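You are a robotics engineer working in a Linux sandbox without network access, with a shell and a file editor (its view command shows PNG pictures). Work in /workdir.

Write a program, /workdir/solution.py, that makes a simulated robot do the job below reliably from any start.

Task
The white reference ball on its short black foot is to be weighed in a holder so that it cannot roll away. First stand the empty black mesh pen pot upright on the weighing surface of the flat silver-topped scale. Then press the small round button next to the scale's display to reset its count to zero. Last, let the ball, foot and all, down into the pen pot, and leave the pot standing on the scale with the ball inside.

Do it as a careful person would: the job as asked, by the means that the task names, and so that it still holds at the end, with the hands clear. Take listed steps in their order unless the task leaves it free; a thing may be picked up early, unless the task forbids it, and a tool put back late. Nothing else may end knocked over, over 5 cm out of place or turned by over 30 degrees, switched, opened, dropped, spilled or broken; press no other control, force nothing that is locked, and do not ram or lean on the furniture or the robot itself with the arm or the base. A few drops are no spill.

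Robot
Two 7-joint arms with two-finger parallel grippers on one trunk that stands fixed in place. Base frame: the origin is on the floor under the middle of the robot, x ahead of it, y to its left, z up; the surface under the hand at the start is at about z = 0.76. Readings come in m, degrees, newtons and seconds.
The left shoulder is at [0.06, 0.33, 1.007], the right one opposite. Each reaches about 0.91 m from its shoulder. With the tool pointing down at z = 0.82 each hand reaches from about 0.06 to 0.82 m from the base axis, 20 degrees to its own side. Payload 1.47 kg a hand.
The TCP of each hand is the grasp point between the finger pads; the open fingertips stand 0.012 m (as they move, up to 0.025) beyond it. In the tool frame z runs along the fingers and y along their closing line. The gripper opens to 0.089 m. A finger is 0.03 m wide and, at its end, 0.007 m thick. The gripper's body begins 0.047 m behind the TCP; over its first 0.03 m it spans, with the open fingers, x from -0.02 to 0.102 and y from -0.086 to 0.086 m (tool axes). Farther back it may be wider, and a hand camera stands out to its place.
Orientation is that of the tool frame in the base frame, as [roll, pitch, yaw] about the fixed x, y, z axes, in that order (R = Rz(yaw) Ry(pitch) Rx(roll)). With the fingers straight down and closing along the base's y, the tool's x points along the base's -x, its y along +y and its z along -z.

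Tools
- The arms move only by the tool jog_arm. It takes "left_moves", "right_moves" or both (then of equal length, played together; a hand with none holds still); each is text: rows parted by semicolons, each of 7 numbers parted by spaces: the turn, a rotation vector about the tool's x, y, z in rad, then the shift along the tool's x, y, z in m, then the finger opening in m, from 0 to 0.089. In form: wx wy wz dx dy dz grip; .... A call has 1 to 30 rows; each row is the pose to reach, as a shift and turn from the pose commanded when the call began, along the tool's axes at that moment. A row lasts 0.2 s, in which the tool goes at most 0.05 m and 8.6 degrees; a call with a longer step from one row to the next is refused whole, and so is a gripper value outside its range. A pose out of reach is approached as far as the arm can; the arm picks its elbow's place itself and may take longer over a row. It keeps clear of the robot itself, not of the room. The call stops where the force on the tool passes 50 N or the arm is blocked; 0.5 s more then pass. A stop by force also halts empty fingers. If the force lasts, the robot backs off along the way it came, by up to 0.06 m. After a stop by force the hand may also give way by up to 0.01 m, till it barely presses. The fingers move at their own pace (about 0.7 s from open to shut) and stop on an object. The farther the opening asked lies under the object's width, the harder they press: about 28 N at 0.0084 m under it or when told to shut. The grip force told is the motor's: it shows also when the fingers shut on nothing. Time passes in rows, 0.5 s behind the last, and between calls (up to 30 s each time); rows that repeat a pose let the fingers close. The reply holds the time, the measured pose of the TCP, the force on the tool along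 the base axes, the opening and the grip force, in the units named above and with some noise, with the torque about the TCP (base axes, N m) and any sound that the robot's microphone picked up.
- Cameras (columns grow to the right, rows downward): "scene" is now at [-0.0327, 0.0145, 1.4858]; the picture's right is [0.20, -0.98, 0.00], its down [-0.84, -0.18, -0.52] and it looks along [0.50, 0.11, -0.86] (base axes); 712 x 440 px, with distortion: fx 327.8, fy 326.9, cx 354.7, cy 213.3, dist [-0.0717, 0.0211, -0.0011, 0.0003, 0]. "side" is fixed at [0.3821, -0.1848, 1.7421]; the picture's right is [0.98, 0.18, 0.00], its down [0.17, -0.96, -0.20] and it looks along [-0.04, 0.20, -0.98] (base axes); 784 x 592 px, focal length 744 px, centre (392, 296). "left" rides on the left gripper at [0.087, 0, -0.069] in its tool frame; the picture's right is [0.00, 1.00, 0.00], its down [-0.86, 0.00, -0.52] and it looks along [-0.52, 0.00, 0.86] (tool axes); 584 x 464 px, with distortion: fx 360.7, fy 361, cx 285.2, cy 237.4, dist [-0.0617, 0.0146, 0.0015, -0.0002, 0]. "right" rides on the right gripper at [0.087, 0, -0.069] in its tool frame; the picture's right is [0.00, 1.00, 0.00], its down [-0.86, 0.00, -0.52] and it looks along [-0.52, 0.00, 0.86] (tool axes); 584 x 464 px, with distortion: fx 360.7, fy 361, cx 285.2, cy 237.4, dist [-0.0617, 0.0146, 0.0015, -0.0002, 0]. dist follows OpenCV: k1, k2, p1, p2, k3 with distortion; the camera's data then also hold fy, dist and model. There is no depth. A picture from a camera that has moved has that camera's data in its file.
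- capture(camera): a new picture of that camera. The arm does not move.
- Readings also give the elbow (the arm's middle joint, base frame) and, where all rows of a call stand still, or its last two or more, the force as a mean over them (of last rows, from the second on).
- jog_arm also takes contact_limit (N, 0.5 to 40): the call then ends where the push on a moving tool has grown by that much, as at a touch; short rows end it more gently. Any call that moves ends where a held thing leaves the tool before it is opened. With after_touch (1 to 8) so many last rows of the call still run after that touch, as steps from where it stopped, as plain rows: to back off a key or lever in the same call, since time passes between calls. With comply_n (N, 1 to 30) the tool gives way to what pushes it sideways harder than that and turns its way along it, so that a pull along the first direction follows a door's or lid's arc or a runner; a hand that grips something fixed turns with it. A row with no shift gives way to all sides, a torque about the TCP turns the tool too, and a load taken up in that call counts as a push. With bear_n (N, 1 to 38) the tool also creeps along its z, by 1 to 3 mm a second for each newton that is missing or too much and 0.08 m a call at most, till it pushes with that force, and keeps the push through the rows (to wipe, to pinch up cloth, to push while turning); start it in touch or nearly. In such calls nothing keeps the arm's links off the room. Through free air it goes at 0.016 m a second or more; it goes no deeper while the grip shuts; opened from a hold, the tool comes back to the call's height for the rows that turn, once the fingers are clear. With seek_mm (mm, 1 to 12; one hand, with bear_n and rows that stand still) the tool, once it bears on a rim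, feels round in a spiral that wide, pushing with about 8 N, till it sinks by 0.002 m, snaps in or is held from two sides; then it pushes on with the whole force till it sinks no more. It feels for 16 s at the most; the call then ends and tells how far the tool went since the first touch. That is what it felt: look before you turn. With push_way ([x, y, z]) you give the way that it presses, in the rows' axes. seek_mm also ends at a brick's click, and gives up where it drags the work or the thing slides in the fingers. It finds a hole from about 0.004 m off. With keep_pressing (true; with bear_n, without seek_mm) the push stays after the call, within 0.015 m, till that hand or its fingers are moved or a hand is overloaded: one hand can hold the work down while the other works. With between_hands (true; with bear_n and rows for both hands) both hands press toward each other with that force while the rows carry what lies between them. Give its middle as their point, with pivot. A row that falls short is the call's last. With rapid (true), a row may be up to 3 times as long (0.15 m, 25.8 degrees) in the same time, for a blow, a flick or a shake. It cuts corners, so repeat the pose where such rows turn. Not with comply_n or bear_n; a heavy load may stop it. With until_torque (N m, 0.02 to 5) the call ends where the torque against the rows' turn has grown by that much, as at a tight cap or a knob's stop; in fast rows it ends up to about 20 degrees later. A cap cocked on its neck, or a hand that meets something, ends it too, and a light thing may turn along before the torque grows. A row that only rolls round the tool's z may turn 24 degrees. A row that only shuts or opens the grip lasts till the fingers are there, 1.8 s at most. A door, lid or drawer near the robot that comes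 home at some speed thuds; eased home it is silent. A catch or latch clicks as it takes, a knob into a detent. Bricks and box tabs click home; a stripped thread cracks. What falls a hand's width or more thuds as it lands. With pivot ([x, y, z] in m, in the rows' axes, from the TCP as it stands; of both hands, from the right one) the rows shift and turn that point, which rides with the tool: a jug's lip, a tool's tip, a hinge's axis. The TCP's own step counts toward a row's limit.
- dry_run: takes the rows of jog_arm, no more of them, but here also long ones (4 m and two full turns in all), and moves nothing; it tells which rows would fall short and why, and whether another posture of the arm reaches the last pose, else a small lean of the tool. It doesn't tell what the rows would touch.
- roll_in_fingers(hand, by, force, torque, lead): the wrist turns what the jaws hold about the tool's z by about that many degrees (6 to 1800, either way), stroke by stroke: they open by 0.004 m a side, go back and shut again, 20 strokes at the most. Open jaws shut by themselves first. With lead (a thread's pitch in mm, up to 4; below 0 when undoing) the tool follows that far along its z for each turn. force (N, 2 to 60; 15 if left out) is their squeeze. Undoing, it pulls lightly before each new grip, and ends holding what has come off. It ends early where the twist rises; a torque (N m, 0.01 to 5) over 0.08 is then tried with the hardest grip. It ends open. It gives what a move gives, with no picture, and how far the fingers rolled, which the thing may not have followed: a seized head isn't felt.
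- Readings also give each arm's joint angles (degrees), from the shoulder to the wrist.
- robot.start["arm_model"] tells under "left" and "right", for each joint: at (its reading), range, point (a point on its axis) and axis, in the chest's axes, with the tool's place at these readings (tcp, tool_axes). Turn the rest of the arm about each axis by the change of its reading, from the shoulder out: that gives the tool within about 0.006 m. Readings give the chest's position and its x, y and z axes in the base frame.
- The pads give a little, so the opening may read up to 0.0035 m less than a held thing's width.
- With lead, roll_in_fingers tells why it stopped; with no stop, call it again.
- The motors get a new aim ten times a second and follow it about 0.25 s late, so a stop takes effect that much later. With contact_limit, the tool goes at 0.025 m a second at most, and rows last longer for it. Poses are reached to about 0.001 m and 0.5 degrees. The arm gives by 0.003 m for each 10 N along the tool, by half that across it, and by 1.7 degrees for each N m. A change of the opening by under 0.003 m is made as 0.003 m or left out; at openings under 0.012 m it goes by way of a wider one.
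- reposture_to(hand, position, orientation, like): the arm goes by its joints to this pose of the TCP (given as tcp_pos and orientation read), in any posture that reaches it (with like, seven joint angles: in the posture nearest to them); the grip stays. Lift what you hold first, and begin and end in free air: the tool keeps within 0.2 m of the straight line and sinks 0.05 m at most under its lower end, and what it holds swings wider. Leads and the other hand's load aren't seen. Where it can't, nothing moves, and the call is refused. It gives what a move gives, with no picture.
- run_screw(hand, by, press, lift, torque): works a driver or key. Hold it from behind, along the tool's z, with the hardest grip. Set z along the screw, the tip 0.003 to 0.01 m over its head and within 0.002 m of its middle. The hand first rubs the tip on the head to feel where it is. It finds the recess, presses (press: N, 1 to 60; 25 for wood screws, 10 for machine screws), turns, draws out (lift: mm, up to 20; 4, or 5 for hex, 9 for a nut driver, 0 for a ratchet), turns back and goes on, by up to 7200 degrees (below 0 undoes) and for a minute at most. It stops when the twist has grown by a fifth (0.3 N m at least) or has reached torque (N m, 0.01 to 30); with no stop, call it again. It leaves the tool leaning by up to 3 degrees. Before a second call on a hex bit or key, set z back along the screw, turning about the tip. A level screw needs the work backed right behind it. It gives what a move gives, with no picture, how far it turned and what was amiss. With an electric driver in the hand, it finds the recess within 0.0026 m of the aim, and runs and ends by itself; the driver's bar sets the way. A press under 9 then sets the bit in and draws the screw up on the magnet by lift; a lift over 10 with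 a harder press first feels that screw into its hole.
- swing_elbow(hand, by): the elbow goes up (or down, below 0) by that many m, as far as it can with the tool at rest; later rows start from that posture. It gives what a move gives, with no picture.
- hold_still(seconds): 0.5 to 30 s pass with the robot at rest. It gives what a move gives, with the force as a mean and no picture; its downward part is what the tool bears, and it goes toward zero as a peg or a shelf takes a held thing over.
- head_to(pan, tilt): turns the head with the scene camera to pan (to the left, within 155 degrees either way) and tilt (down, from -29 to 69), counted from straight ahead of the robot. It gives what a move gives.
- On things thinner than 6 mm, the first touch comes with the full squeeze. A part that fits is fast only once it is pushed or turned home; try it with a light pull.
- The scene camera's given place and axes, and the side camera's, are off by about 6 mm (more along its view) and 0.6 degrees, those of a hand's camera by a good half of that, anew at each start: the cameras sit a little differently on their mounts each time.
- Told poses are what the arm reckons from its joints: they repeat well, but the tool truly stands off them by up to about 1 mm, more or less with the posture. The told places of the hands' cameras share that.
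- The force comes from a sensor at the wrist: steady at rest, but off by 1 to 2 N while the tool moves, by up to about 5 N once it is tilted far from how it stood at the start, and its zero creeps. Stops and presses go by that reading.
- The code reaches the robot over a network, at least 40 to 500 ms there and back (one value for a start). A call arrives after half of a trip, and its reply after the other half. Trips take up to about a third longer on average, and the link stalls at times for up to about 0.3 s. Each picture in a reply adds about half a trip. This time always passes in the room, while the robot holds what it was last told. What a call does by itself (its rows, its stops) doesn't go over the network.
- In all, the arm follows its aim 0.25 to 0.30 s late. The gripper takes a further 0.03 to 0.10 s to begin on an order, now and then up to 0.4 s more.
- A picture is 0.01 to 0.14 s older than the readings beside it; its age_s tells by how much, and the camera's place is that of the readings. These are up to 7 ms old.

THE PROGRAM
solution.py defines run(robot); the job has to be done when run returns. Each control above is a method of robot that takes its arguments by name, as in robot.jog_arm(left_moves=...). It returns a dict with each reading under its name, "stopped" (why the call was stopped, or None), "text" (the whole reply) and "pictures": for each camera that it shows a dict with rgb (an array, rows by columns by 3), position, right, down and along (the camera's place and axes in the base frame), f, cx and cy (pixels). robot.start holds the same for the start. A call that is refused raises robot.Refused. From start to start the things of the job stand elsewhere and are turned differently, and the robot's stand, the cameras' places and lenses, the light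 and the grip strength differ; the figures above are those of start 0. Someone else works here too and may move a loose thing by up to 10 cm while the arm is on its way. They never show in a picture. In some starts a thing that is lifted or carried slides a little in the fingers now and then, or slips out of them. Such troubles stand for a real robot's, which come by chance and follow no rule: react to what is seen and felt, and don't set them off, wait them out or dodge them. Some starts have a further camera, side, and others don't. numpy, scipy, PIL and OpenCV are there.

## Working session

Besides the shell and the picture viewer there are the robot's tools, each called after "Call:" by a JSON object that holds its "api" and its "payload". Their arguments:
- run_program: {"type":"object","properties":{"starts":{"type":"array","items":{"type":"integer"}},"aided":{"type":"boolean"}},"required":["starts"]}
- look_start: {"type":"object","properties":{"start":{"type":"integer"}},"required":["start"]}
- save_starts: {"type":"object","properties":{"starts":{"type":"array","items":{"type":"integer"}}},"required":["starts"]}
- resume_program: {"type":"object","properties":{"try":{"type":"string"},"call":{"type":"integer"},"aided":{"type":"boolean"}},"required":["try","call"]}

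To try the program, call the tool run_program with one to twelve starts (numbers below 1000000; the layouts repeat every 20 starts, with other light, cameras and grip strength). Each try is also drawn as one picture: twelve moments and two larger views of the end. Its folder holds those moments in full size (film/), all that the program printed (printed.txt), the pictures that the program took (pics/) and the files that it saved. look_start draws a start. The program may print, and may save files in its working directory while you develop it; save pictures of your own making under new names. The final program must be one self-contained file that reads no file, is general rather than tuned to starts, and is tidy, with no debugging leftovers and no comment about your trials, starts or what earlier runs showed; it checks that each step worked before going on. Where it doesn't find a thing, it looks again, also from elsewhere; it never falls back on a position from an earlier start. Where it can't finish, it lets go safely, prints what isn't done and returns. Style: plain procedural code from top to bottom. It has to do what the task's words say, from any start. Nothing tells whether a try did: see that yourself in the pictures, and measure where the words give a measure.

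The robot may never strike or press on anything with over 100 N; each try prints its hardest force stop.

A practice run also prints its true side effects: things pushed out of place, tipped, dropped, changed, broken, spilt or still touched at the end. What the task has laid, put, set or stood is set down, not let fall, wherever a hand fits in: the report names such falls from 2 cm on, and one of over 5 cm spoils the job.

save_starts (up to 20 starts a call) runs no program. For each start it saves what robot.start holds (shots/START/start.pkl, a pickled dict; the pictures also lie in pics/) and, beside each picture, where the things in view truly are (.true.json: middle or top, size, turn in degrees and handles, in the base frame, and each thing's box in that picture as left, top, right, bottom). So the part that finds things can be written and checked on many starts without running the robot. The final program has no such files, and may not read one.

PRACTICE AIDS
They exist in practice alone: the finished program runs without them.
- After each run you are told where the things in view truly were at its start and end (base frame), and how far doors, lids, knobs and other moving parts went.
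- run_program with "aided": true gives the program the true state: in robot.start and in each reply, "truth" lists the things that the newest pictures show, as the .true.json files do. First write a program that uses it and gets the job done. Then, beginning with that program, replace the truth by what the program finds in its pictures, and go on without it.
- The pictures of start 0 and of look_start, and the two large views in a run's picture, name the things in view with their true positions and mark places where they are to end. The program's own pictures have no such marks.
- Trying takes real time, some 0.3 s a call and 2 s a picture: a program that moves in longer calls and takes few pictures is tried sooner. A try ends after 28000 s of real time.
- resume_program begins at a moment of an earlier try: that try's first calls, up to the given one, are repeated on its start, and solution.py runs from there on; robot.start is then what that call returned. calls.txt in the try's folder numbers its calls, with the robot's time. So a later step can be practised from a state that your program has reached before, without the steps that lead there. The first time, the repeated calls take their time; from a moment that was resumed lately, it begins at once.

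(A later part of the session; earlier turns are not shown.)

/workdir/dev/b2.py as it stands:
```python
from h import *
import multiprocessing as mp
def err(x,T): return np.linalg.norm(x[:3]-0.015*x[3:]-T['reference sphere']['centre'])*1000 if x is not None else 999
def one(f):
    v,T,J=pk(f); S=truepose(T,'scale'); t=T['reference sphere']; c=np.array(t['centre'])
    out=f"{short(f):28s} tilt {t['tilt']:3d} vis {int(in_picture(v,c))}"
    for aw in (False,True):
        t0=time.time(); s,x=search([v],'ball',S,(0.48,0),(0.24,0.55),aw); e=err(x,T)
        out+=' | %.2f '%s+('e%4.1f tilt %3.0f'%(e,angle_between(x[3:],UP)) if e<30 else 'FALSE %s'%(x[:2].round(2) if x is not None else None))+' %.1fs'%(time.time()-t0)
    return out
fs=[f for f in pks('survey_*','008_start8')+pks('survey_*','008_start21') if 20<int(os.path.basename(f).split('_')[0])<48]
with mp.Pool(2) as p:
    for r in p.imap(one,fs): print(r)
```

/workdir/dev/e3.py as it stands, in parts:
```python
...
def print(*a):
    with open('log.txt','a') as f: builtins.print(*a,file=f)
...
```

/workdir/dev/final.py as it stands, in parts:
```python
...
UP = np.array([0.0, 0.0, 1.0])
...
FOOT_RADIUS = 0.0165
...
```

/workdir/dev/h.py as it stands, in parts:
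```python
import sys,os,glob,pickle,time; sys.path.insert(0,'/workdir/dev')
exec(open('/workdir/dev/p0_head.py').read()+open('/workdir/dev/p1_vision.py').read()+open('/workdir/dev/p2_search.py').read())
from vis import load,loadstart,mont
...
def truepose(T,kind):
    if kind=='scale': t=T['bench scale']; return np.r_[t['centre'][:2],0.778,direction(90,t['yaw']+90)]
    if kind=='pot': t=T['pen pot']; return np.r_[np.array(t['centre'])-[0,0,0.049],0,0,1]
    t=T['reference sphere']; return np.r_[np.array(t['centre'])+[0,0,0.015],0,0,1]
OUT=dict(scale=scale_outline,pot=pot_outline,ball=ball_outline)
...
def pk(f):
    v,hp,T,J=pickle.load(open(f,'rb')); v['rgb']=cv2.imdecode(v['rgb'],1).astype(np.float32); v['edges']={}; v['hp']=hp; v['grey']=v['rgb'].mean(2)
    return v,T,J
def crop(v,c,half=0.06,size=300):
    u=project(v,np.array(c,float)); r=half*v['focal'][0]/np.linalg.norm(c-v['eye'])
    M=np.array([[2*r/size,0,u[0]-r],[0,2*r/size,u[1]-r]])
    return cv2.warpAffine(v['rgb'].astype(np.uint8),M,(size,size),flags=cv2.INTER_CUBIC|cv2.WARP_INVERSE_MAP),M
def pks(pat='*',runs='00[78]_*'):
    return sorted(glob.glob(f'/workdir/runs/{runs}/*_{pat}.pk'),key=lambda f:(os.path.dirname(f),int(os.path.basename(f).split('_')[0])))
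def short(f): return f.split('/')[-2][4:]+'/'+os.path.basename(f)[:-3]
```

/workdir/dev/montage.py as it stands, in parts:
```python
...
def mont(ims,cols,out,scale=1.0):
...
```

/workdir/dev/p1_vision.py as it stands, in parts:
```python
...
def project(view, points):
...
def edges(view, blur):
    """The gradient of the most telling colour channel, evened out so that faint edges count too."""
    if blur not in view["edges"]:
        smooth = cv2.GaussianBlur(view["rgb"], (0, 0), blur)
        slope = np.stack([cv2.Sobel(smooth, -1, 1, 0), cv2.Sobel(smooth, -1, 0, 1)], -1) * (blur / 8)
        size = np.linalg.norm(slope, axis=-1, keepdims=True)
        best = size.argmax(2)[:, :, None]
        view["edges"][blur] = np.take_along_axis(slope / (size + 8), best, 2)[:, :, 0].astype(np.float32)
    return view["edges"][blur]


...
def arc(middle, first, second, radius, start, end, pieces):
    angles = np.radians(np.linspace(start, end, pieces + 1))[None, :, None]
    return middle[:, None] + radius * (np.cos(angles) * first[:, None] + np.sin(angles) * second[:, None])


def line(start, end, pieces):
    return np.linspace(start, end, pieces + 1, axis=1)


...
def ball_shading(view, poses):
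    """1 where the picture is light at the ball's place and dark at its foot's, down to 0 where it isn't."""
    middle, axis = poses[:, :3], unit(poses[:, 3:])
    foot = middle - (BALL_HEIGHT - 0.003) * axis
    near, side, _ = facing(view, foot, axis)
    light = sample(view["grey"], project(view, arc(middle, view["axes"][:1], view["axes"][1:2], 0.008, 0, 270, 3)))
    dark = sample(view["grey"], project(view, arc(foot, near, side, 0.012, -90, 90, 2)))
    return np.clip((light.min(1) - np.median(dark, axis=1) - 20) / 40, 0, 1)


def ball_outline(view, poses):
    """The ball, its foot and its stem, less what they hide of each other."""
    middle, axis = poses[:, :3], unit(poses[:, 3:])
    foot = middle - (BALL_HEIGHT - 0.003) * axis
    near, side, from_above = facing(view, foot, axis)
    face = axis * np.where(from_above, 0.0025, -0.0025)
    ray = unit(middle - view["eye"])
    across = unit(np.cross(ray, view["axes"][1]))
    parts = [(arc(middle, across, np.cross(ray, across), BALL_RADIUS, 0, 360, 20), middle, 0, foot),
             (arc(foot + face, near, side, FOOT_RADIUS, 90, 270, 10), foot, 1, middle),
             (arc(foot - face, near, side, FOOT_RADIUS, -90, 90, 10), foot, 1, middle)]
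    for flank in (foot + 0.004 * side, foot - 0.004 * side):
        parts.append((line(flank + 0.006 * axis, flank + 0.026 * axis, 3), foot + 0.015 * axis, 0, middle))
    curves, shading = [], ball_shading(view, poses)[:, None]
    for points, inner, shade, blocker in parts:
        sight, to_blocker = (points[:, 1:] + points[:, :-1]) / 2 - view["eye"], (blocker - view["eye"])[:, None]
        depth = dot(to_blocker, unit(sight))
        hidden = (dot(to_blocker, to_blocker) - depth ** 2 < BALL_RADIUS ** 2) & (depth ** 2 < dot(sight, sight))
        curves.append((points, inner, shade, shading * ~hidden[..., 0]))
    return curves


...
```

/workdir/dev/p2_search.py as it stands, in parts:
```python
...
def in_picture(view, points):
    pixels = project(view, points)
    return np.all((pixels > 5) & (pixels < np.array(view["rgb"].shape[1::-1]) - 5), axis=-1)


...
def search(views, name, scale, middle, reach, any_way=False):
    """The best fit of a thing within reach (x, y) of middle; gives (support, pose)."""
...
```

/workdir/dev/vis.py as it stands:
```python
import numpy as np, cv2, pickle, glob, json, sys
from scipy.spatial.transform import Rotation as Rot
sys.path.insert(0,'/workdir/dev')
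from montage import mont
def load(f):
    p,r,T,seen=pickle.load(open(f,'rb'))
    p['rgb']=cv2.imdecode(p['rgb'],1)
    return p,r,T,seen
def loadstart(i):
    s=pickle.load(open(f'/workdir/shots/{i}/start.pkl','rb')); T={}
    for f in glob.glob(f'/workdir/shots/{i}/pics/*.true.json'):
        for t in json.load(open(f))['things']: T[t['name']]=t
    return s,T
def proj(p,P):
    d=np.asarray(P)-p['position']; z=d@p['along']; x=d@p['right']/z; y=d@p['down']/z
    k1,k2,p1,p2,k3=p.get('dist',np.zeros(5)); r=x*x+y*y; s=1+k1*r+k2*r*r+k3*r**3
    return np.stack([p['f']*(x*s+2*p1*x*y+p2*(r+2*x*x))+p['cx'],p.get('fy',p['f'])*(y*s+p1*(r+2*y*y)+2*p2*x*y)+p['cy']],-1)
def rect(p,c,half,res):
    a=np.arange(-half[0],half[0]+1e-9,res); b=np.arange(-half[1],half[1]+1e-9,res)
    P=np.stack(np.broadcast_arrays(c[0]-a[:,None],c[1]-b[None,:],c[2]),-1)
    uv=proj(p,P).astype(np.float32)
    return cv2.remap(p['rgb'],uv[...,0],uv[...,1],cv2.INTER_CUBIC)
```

View /workdir/tmp/a.png

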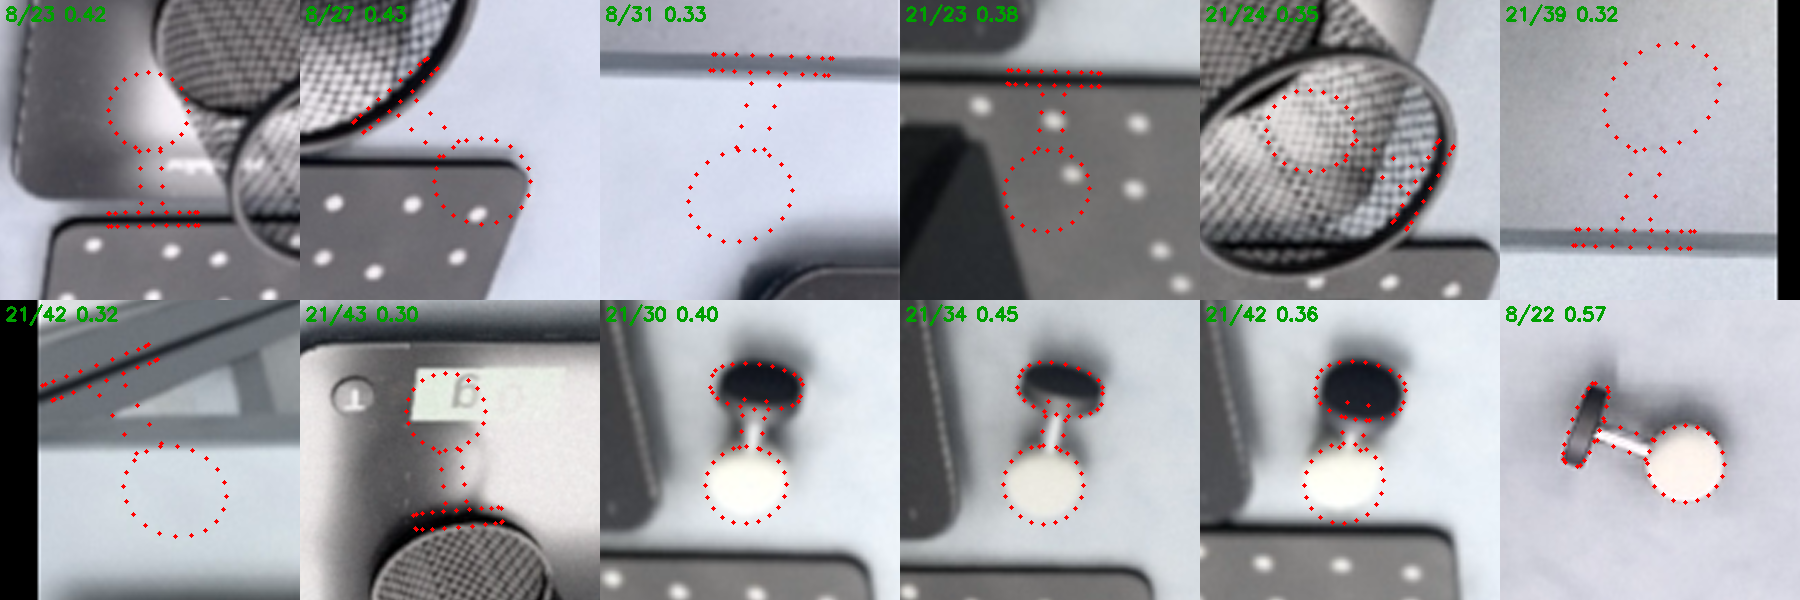

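```bash
cd /workdir/dev && python - <<'E'
s=open('p1_vision.py').read()
s=s.replace('''    for flank in (foot + 0.004 * side, foot - 0.004 * side):
        parts.append((line(flank + 0.006 * axis, flank + 0.026 * axis, 3), foot + 0.015 * axis, 0, middle))
''','''    for out in (side, -side):
        stem, flank = foot + 0.004 * out, foot + FOOT_RADIUS * out
        parts += [(line(stem + 0.006 * axis, stem + 0.026 * axis, 3), foot + 0.015 * axis, 0, middle),
                  (line(flank - 0.001 * axis, flank + 0.001 * axis, 4), foot, 1, middle)]
''')
s=s.replace("FOOT_RADIUS, 90, 270, 10), foot, 1, middle)","FOOT_RADIUS, 90, 270, 7), foot, 1, middle)").replace("FOOT_RADIUS, -90, 90, 10), foot, 1, middle)","FOOT_RADIUS, -90, 90, 7), foot, 1, middle)")
s=s.replace("BALL_RADIUS, 0, 360, 20), middle, 0, foot)","BALL_RADIUS, 0, 360, 24), middle, 0, foot)")
open('p1_vision.py','w').write(s)
E
time OMP_NUM_THREADS=1 python b2.py | awk '{print $1,$3,$5,$7,$8,$9,$10,$11,$12,$13,$14,$15,$16,$17,$18}' | tr -s ' '
```

```text
start8/22_survey_left 92 1 0.26 e24.2 tilt 0 0.6s | 0.59 e 4.7 tilt 101 5.2s
start8/23_survey_right 92 0 0.25 FALSE [ 0.64 -0.3 ] 0.6s | 0.22 FALSE [ 0.37
start8/26_survey_left 92 1 0.27 e22.1 tilt 0 0.3s | 0.61 e 3.7 tilt 101 3.5s
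start8/27_survey_right 92 0 0.12 FALSE [ 0.64 -0.3 ] 0.4s | 0.28 FALSE [ 0.64
start8/30_survey_left 92 1 0.10 e24.7 tilt 0 0.3s | 0.57 e 3.1 tilt 86 2.9s
start8/31_survey_right 92 0 0.18 FALSE [ 0.65 -0.29] 0.4s | 0.25 FALSE [ 0.62 -0.27]
start8/32_survey_left 92 1 0.17 e19.7 tilt 0 0.4s | 0.51 e 3.6 tilt 94 6.3s
start8/33_survey_right 92 1 0.25 e23.1 tilt 0 0.4s | 0.28 FALSE [0.42 0.08] 6.1s 
start8/36_survey_left 92 1 0.25 e24.2 tilt 0 0.5s | 0.58 e 4.2 tilt 102 6.2s
start8/37_survey_right 92 0 0.26 FALSE [ 0.64 -0.3 ] 0.5s | 0.22 FALSE [ 0.37
start8/40_survey_left 92 1 0.25 e22.7 tilt 0 0.3s | 0.61 e 3.9 tilt 101 4.8s
start8/41_survey_right 92 0 0.11 FALSE [ 0.64 -0.3 ] 0.4s | 0.29 FALSE [ 0.64
start8/44_survey_left 92 1 0.11 FALSE [0.43 0.12] 0.3s | 0.57 e 3.6 tilt 86 3.4s
start8/45_survey_right 92 0 0.16 FALSE [ 0.65 -0.29] 0.5s | 0.25 FALSE [ 0.62 -0.27]
start8/46_survey_left 92 1 0.16 e20.8 tilt 0 0.6s | 0.52 e 3.5 tilt 94 6.6s
start8/47_survey_right 92 1 0.24 e22.9 tilt 0 0.5s | 0.28 FALSE [0.42 0.08] 7.1s 
start21/23_survey_left 0 1 0.36 e 3.2 tilt 0 0.5s | 0.36 e10.0 tilt 106 5.8s
start21/24_survey_right 0 0 0.23 FALSE [ 0.65 -0.3 ] 0.6s | 0.30 e16.5 tilt 95
start21/30_survey_left 91 1 0.19 e24.8 tilt 0 0.4s | 0.44 e 4.6 tilt 78 5.1s
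start21/31_survey_right 91 1 0.24 FALSE [ 0.65 -0.3 ] 0.6s | 0.34 e13.0 tilt 59
start21/34_survey_left 91 1 0.22 e26.3 tilt 0 0.4s | 0.50 e 1.7 tilt 92 4.1s
start21/35_survey_right 91 1 0.15 FALSE [ 0.53 -0.04] 0.5s | 0.42 e 3.0 tilt 95
start21/38_survey_left 91 1 0.05 FALSE [0.3 0.27] 0.5s | 0.45 e 4.8 tilt 79 4.2s
start21/39_survey_right 91 0 0.17 FALSE [ 0.65 -0.29] 0.5s | 0.24 FALSE [ 0.62 -0.27]
start21/42_survey_left 91 1 0.32 e28.9 tilt 0 0.5s | 0.39 e 5.8 tilt 76 7.1s
start21/43_survey_right 91 1 0.14 FALSE [ 0.65 -0.3 ] 0.5s | 0.22 FALSE [ 0.62
start21/46_survey_left 91 1 0.19 e26.0 tilt 0 0.5s | 0.43 e 3.7 tilt 80 6.8s
start21/47_survey_right 91 1 0.25 FALSE [ 0.65 -0.3 ] 0.6s | 0.36 e 2.0 tilt
real	1m26.701s
user	2m44.516s
sys	0m1.877s
```

```bash
cd /workdir/dev && cat > b3.py <<'E'
import sys
src=open('h.py').read()
exec(src)
import multiprocessing as mp
mod=sys.argv[1:]
code=open('p1_vision.py').read()
if 'soft4' in mod: code=code.replace('(size + 8)','(size + 4)')
if 'soft2' in mod: code=code.replace('(size + 8)','(size + 2)')
if 'centre' in mod: code=code.replace('''arc(middle, view["axes"][:1], view["axes"][1:2], 0.008, 0, 270, 3)))''','''middle[:, None] + [(0, 0), (0.009, 0), (-0.009, 0), (0, 0.009), (0, -0.009)] @ view["axes"][:2]))''').replace('return np.clip((light.min(1) - np.median(dark, axis=1) - 20) / 40, 0, 1)','return np.clip((2 * light.min(1) - light.max(1) - np.median(dark, axis=1) + 20) / 100, 0, 1)')
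exec(code); exec(open('p2_search.py').read())
def num(f): return int(os.path.basename(f).split('_')[0])
def tru(f):
    v,T,J=pk(f); S=truepose(T,'scale'); t=T['reference sphere']; c=np.array(t['centre'])
    if not(in_picture(v,c+UP*0.03) and in_picture(v,c-UP*0.03)): return None
    inpot=np.linalg.norm(c[:2]-T['pen pot']['centre'][:2])<0.03
    who=f.split('_')[-2]
    if inpot and who!='pot': return None
    s,x=search([v],'ball',S,c,0.012 if t['tilt']<10 else 0.025,t['tilt']>10)
    return (who+(' lying' if t['tilt']>10 else '')),s,short(f)
def fal(f):
    v,T,J=pk(f); S=truepose(T,'scale'); c=np.array(T['reference sphere']['centre'])
    return [search([v],'ball',S,(0.48,-0.3),(0.24,0.25),aw)[0] for aw in(False,True)]
fs=[f for p in('survey_left','inspect_left','grip_left','ball_in_pot_left') for f in pks(p) if num(f)<50 and not(p=='survey_left' and 3<num(f)<20)]
ff=[pks('survey_right',os.path.basename(d))[1] for d in sorted(glob.glob('/workdir/runs/008_*'))]
with mp.Pool(2) as p: R=[r for r in p.map(tru,fs) if r]; F=np.array(p.map(fal,ff))
print(mod)
for k in sorted({r[0] for r in R}):
    a=sorted((r[1],r[2]) for r in R if r[0]==k); print('  %-14s n%3d min %.2f (%s) p10 %.2f med %.2f'%(k,len(a),a[0][0],a[0][1],a[len(a)//10][0],a[len(a)//2][0]))
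print('  false upright',np.sort(F[:,0])[-4:].round(2),'any',np.sort(F[:,1])[-4:].round(2))
E
for m in "" "centre" "centre soft4" "centre soft2"; do OMP_NUM_THREADS=1 python b3.py $m; done
```

```text
[]
  grip           n 31 min 0.39 (start14/19_grip_left) p10 0.40 med 0.44
  inspect        n 32 min 0.27 (start14/18_inspect_left) p10 0.36 med 0.41
  inspect lying  n 11 min 0.30 (start21/41_inspect_left) p10 0.41 med 0.44
  pot            n 12 min 0.12 (start23/26_ball_in_pot_left) p10 0.12 med 0.15
  survey         n 21 min 0.04 (start22/20_survey_left) p10 0.36 med 0.44
  survey lying   n 13 min 0.39 (start21/42_survey_left) p10 0.43 med 0.53
  false upright [0.26 0.26 0.27 0.28] any [0.26 0.26 0.28 0.28]
['centre']
  grip           n 31 min 0.20 (start8/20_grip_left) p10 0.35 med 0.43
  inspect        n 32 min 0.27 (start14/18_inspect_left) p10 0.36 med 0.41
  inspect lying  n 11 min 0.30 (start21/41_inspect_left) p10 0.41 med 0.44
  pot            n 12 min 0.07 (start23/26_ball_in_pot_left) p10 0.09 med 0.13
  survey         n 21 min 0.00 (start22/20_survey_left) p10 0.36 med 0.44
  survey lying   n 13 min 0.39 (start21/42_survey_left) p10 0.43 med 0.53
  false upright [0.26 0.26 0.27 0.28] any [0.26 0.26 0.28 0.28]
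['centre', 'soft4']
  grip           n 31 min 0.24 (start8/20_grip_left) p10 0.42 med 0.52
  inspect        n 32 min 0.30 (start14/18_inspect_left) p10 0.43 med 0.49
  inspect lying  n 11 min 0.35 (start21/41_inspect_left) p10 0.45 med 0.53
  pot            n 12 min 0.07 (start23/26_ball_in_pot_left) p10 0.13 med 0.17
  survey         n 21 min 0.00 (start22/20_survey_left) p10 0.44 med 0.51
  survey lying   n 13 min 0.44 (start21/42_survey_left) p10 0.51 med 0.61
  false upright [0.29 0.29 0.31 0.31] any [0.3  0.3  0.32 0.32]
['centre', 'soft2']
  grip           n 31 min 0.27 (start8/20_grip_left) p10 0.47 med 0.58
  inspect        n 32 min 0.33 (start14/18_inspect_left) p10 0.50 med 0.55
  inspect lying  n 11 min 0.38 (start21/41_inspect_left) p10 0.52 med 0.61
  pot            n 12 min 0.06 (start23/26_ball_in_pot_left) p10 0.15 med 0.20
  survey         n 21 min 0.00 (start22/20_survey_left) p10 0.50 med 0.57
  survey lying   n 13 min 0.48 (start21/42_survey_left) p10 0.57 med 0.68
  false upright [0.31 0.31 0.33 0.33] any [0.33 0.34 0.34 0.34]
```

```bash
cd /workdir/dev && cat > m6.py <<'E'
from h import *
ims=[]
def add(f,c,fit=None,half=0.06):
    v,T,J=pk(f); S=truepose(T,'scale')
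    c=np.array(T['reference sphere']['centre']) if c is None else np.array(c)
    im,M=crop(v,c,half)
    if fit:
        s,x=search([v],'ball',S,c,0.03,False)
        for l,i,sh,seen in ball_outline(v,x[None]):
            for u in project(v,l[0]): cv2.circle(im,tuple(((u-M[:,2])/M[0,0]).astype(int).tolist()),2,(255,0,0),-1)
    cv2.putText(im,short(f)[:16],(5,20),0,0.6,(0,160,0),2); ims.append(im)
R='/workdir/runs/008_'
add(R+'start14/18_inspect_left.pk',None); add(R+'start14/17_inspect_left.pk',None); add(R+'start22/20_survey_left.pk',None); add(R+'start8/20_grip_left.pk',None)
add(R+'start8/37_survey_right.pk',(.645,-.3,.79),1); add(R+'start21/24_survey_right.pk',(.645,-.3,.79),1)
for f in pks('ball_in_pot_left'): add(f,None)
mont(ims,6,'/workdir/tmp/a.png')
E
python m6.py
```

```text
(no output)
```

View /workdir/tmp/a.png

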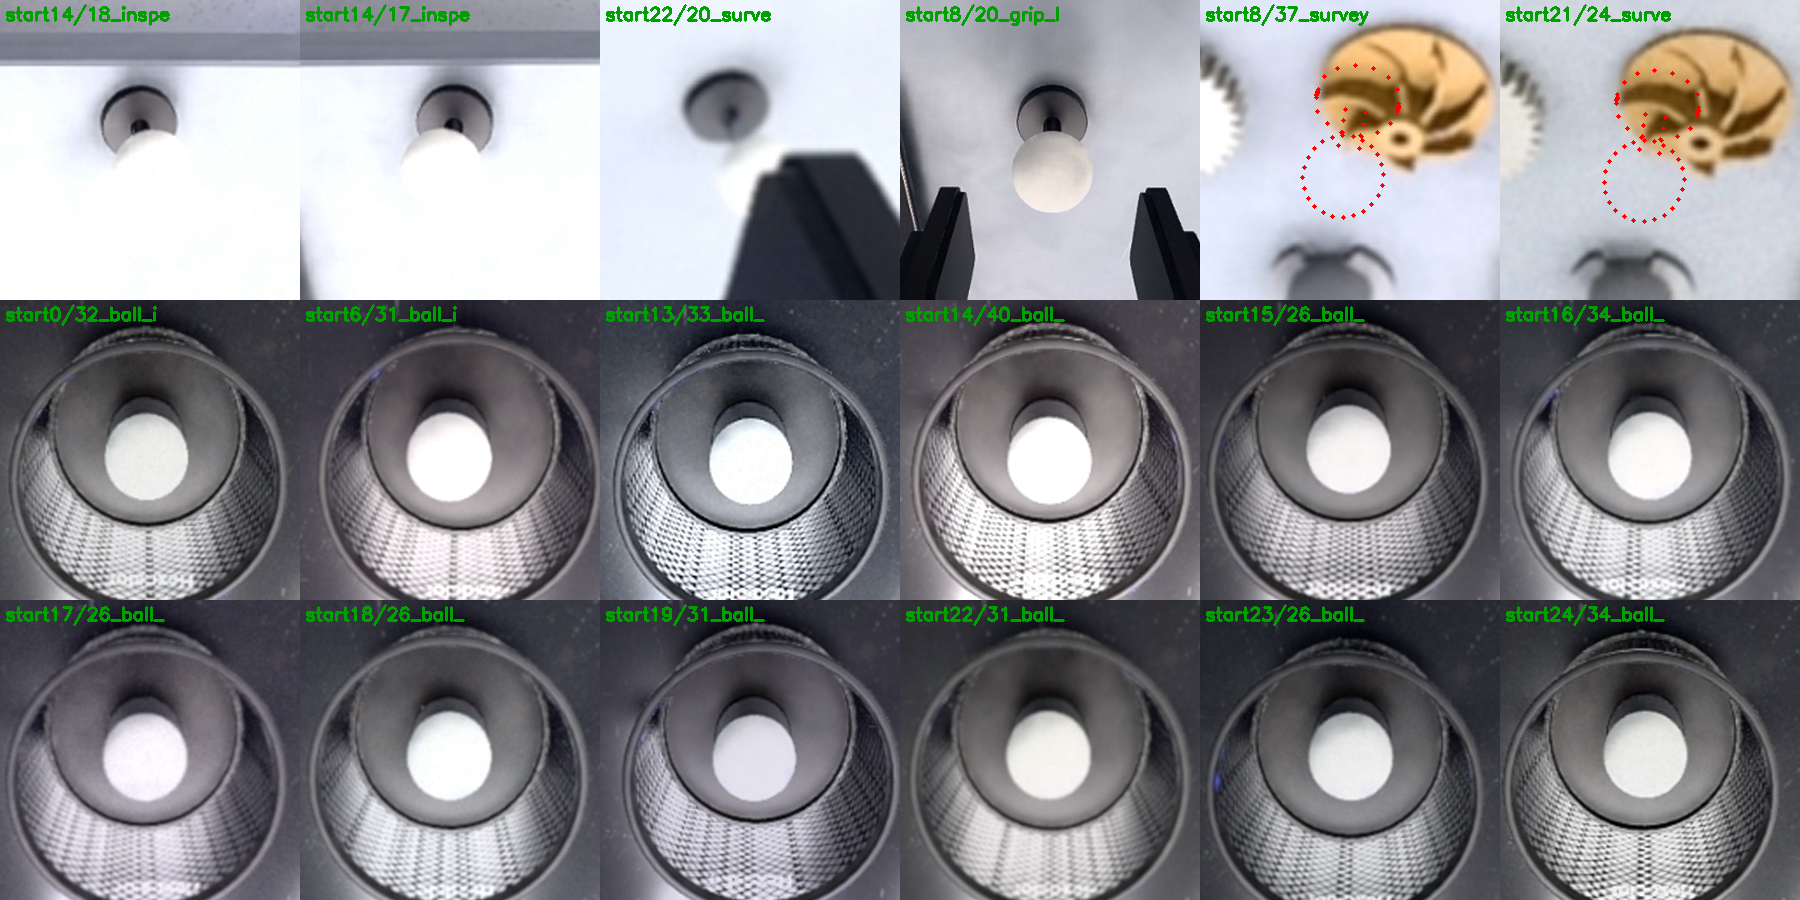

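```bash
cd /workdir/dev && cat p0_head.py p1_vision.py
```

```text
"""Stand the pen pot on the scale, zero the scale, and let the reference ball down into the pot.

Things are found by laying their known outlines over the edges in the hand cameras' pictures.
The pose of the pot is its bottom's middle and its axis, that of the ball is the
ball's middle and the way from foot to ball, that of the scale is its top's middle
and the way from its display to its far end: six numbers each, in the base frame.
"""
import cv2
import numpy as np
from scipy.spatial.transform import Rotation

UP = np.array([0.0, 0.0, 1.0])
RANDOM = np.random.default_rng(0)

# Sizes in metres. Places on the scale are (away from the user, to the left, up).
TABLE = 0.76
SCALE_HALF = np.array([0.110, 0.085])
SCALE_HEIGHT = 0.018
PAN = (0.018, 0.0, 0.0)
BUTTON = (-0.086, -0.055, 0.003)
DISPLAY = (-0.0868, 0.0, 0.0005)
POT_RADIUS = 0.040
POT_HEIGHT = 0.098
BALL_RADIUS = 0.015
BALL_HEIGHT = 0.0445
FOOT_RADIUS = 0.0165

# The robot. The knuckles lie behind the TCP and are too wide to enter the pot.
SIDES = {"left": 1, "right": -1}
DOWN = Rotation.from_euler("xyz", [180, 0, 180], degrees=True)
WRIST_STOP = np.radians(-55)
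OPEN = 0.089
SHUT_TIP = 0.024
KNUCKLES = 0.0225
TRAVEL_HEIGHT = TABLE + 0.19
LOOKOUTS = ((0.36, 0.22, 1.10), (0.47, 0.16, 1.06), (0.32, 0.38, 1.04), (0.29, 0.16, 1.02))


class Unfinished(Exception):
    """The job can't go on; the text says why."""


# ---------------------------------------------------------------- geometry

def unit(vectors):
    return vectors / np.maximum(np.linalg.norm(vectors, axis=-1, keepdims=True), 1e-9)


def dot(a, b):
    return (a * b).sum(-1, keepdims=True)


def angle_between(a, b):
    return float(np.degrees(np.arccos(np.clip(unit(a) @ unit(b), -1, 1))))


def direction(tilt, heading):
    """The unit vector that leans from the vertical by tilt toward heading (degrees)."""
    tilt, heading = np.radians([tilt, heading])
    return np.array([np.sin(tilt) * np.cos(heading), np.sin(tilt) * np.sin(heading), np.cos(tilt)])


def on_scale(scale, place):
    """The point in the base frame of a place on the scale."""
    ahead = unit(scale[..., 3:])
    return scale[..., :3] + place[0] * ahead + place[1] * np.cross(UP, ahead) + place[2] * UP


def outside_scale(scale, points):
    """How far points lie outside the scale's footprint; below 0 within it."""
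    ahead = unit(scale[3:])
    beyond = np.abs((points - scale[:3]) @ np.array([ahead, np.cross(UP, ahead)]).T) - SCALE_HALF
    return np.linalg.norm(np.maximum(beyond, 0), axis=-1) + np.minimum(beyond.max(-1), 0)


# ---------------------------------------------------------------- pictures

def make_view(picture, shift=0.0):
    """A picture with its camera's data, the camera's place corrected by shift."""
    rgb = np.asarray(picture["rgb"], np.float32)
    return {"rgb": rgb, "grey": rgb.mean(2),
            "eye": np.array(picture["position"], float) + shift,
            "axes": np.array([picture["right"], picture["down"], picture["along"]], float),
            "focal": np.array([picture["f"], picture.get("fy", picture["f"])]),
            "middle": np.array([picture["cx"], picture["cy"]]),
            "dist": picture.get("dist", np.zeros(5)),
            "edges": {}}


def project(view, points):
    local = (points - view["eye"]) @ view["axes"].T
    depth = np.maximum(local[..., 2], 1e-3)
    x, y = local[..., 0] / depth, local[..., 1] / depth
    k1, k2, p1, p2, k3 = view["dist"]
    r = np.minimum(x * x + y * y, 2.5)
    stretch = 1 + r * (k1 + r * (k2 + r * k3))
    lens = np.stack([x * stretch + 2 * p1 * x * y + p2 * (r + 2 * x * x),
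                     y * stretch + 2 * p2 * x * y + p1 * (r + 2 * y * y)], -1)
    return lens * view["focal"] + view["middle"]


def sample(image, pixels):
    pixels = np.clip(pixels, -9, 9999).astype(np.float32)
    return np.concatenate([cv2.remap(image, pixels[first:first + 30000], None, cv2.INTER_LINEAR)
                           for first in range(0, len(pixels), 30000)])


def edges(view, blur):
    """The gradient of the most telling colour channel, evened out so that faint edges count too."""
    if blur not in view["edges"]:
        smooth = cv2.GaussianBlur(view["rgb"], (0, 0), blur)
        slope = np.stack([cv2.Sobel(smooth, -1, 1, 0), cv2.Sobel(smooth, -1, 0, 1)], -1) * (blur / 8)
        size = np.linalg.norm(slope, axis=-1, keepdims=True)
        best = size.argmax(2)[:, :, None]
        view["edges"][blur] = np.take_along_axis(slope / (size + 8), best, 2)[:, :, 0].astype(np.float32)
    return view["edges"][blur]


# ---------------------------------------------------------------- outlines
# An outline takes a view and many poses and gives curves as (points, a point on the
# inner side, shade, seen). The shade is 1 where the inner side is the darker one,
# -1 where it is the brighter one and 0 where it may be either.

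def arc(middle, first, second, radius, start, end, pieces):
    angles = np.radians(np.linspace(start, end, pieces + 1))[None, :, None]
    return middle[:, None] + radius * (np.cos(angles) * first[:, None] + np.sin(angles) * second[:, None])


def line(start, end, pieces):
    return np.linspace(start, end, pieces + 1, axis=1)


def facing(view, point, axis):
    """Unit vectors across an axis, toward the camera and sideways, and whether it looks from above."""
    side = unit(np.cross(axis, view["eye"] - point) + 1e-9)
    return np.cross(side, axis), side, dot(view["eye"] - point, axis) > 0


def finger_outline(view, shifts):
    """The open fingers in the tool frame, as seen by a camera that sits off its place by shifts."""
    borders = [((-0.014, 0, -0.018), (-0.014, 0, 0.008), 12), ((-0.010, 0, 0.0115), (0.010, 0, 0.0115), 8),
               ((0.015, 0.003, 0.0117), (0.015, 0.0065, 0.0117), 4),
               ((0.015, 0.0075, 0.010), (0.015, 0.0075, -0.001), 6),
               ((0.015, 0.0086, -0.006), (0.015, 0.0086, -0.020), 8)]
    curves = []
    for mirror in (np.array([1, 1, 1]), np.array([1, -1, 1])):
        pad = np.array([0, view["opening"] / 2, 0]) * mirror - shifts
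        curves += [(line(pad + start * mirror, pad + end * mirror, pieces),
                    pad + (0.005, 0.002, -0.005) * mirror, 1, 1) for start, end, pieces in borders]
    return curves


def scale_outline(view, poses):
    middle, ahead = poses[:, :3], unit(poses[:, 3:])
    left = np.cross(UP, ahead)
    length, width, corner = 0.1096, 0.084, 0.020
    display, button = on_scale(poses, DISPLAY), on_scale(poses, BUTTON)
    curves = [(arc(button, ahead, left, 0.0085, 0, 360, 10), button, 0, 1)]
    for sign in (-1, 1):
        for centre, out, along, pieces, shade in (
                (middle, length * ahead, (width - corner) * left, 8, 0),
                (middle, width * left, (length - corner) * ahead, 10, 0),
                (display, 0.012 * ahead, 0.028 * left, 7, -1),
                (display, 0.030 * left, 0.010 * ahead, 5, -1)):
            curves.append((line(centre + sign * out - along, centre + sign * out + along, pieces), centre, shade, 1))
        for other in (-1, 1):
            pivot = on_scale(poses, (sign * (length - corner), other * (width - corner), 0))
            curves.append((arc(pivot, sign * ahead, other * left, corner, 0, 90, 3), middle, 0, 1))
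    return curves


def pot_outline(view, poses):
    """The dark bands round the pot's foot and rim, and its two flanks."""
    bottom, axis = poses[:, :3], unit(poses[:, 3:])
    curves = []
    for low, high, pieces in ((0.002, 0.009, 9), (0.0905, 0.097, 12)):
        near, side, from_above = facing(view, bottom + high * axis, axis)
        nearer = bottom + axis * np.where(from_above, high, low)
        farther = bottom + axis * np.where(from_above, low, high)
        curves += [(arc(nearer, near, side, 0.039, 100, 260, pieces), nearer, 1, 1),
                   (arc(farther, near, side, 0.0383, 105, 255, pieces), farther, -1, 1),
                   (arc(nearer, near, side, 0.040, -70, 70, pieces * 2 // 3), nearer, -1, 1),
                   (arc(farther, near, side, 0.041, -80, 80, pieces), farther, 1, 1)]
    inward = np.clip(POT_RADIUS / np.maximum(dot(view["eye"] - bottom, near), 1e-6), 0, 1)
    for sign in (-1, 1):
        flank = bottom + 0.0397 * (inward * near + sign * np.sqrt(1 - inward ** 2) * side)
        curves.append((line(flank + 0.01 * axis, flank + 0.088 * axis, 7), bottom + 0.05 * axis, 1, 1))
    return curves


def ball_shading(view, poses):
    """1 where the picture is light at the ball's place and dark at its foot's, down to 0 where it isn't."""
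    middle, axis = poses[:, :3], unit(poses[:, 3:])
    foot = middle - (BALL_HEIGHT - 0.003) * axis
    near, side, _ = facing(view, foot, axis)
    light = sample(view["grey"], project(view, arc(middle, view["axes"][:1], view["axes"][1:2], 0.008, 0, 270, 3)))
    dark = sample(view["grey"], project(view, arc(foot, near, side, 0.012, -90, 90, 2)))
    return np.clip((light.min(1) - np.median(dark, axis=1) - 20) / 40, 0, 1)


def ball_outline(view, poses):
    """The ball, its foot and its stem, less what they hide of each other."""
    middle, axis = poses[:, :3], unit(poses[:, 3:])
    foot = middle - (BALL_HEIGHT - 0.003) * axis
    near, side, from_above = facing(view, foot, axis)
    face = axis * np.where(from_above, 0.0025, -0.0025)
    ray = unit(middle - view["eye"])
    across = unit(np.cross(ray, view["axes"][1]))
    parts = [(arc(middle, across, np.cross(ray, across), BALL_RADIUS, 0, 360, 24), middle, 0, foot),
             (arc(foot + face, near, side, FOOT_RADIUS, 90, 270, 7), foot, 1, middle),
             (arc(foot - face, near, side, FOOT_RADIUS, -90, 90, 7), foot, 1, middle)]
    for out in (side, -side):
        stem, flank = foot + 0.004 * out, foot + FOOT_RADIUS * out
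        parts += [(line(stem + 0.006 * axis, stem + 0.026 * axis, 3), foot + 0.015 * axis, 0, middle),
                  (line(flank - 0.001 * axis, flank + 0.001 * axis, 4), foot, 1, middle)]
    curves, shading = [], ball_shading(view, poses)[:, None]
    for points, inner, shade, blocker in parts:
        sight, to_blocker = (points[:, 1:] + points[:, :-1]) / 2 - view["eye"], (blocker - view["eye"])[:, None]
        depth = dot(to_blocker, unit(sight))
        hidden = (dot(to_blocker, to_blocker) - depth ** 2 < BALL_RADIUS ** 2) & (depth ** 2 < dot(sight, sight))
        curves.append((points, inner, shade, shading * ~hidden[..., 0]))
    return curves


# ---------------------------------------------------------------- fitting

def support(views, outline, poses, blur):
    """For each pose, how well the pictures' edges bear out the outline: about 0 to 0.8."""
    total = np.zeros(len(poses))
    for view in views:
        for first in range(0, len(poses), 2000):
            pieces = []
            for points, inner, shade, seen in outline(view, poses[first:first + 2000]):
                pixels = project(view, points)
                middles = (pixels[:, 1:] + pixels[:, :-1]) / 2
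                along = unit(np.diff(pixels, axis=1))
                out = along[..., ::-1] * (1, -1)
                out *= np.sign(dot(middles - project(view, inner)[:, None], out))
                slope = sample(edges(view, blur), middles)
                across = dot(slope, out)[..., 0]
                pieces.append(seen * ((shade * across if shade else abs(across)) - abs(dot(slope, along)[..., 0])))
            total[first:first + 2000] += np.hstack(pieces).mean(1)
    return total / len(views)


def refine(views, outline, pose, spread, blurs=(3.0, 1.2)):
    """Climb from pose to the best fit nearby, trying poses about spread away; gives (support, pose)."""
    spread = np.array(spread, float)
    for blur in blurs:
        middle, scatter = pose, np.diag(spread ** 2)
        for _ in range(2 * np.count_nonzero(spread) + 2):
            tries = RANDOM.multivariate_normal(middle, scatter, 32 * np.count_nonzero(spread))
            tries[0] = pose
            supports = support(views, outline, tries, blur)
            elite = tries[np.argsort(-supports)[:len(tries) // 6]]
            scatter = 0.3 * scatter + 0.55 * (elite - middle).T @ (elite - middle) / len(elite)
            pose, middle = elite[0], elite.mean(0)
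        spread = spread / 2.5
    return supports.max(), pose


def camera_shift(picture, position, rotation, opening):
    """How far a hand's camera sits off its told place (tool frame), from where it sees the open fingers."""
    view = make_view(picture)
    view.update(eye=rotation.inv().apply(view["eye"] - position), axes=rotation.inv().apply(view["axes"]),
                opening=opening)
    return max((refine([view], finger_outline, np.zeros(3), [0.005] * 3, (6.0, 3.0, 1.2)) for _ in range(3)),
               key=lambda found: found[0])
```

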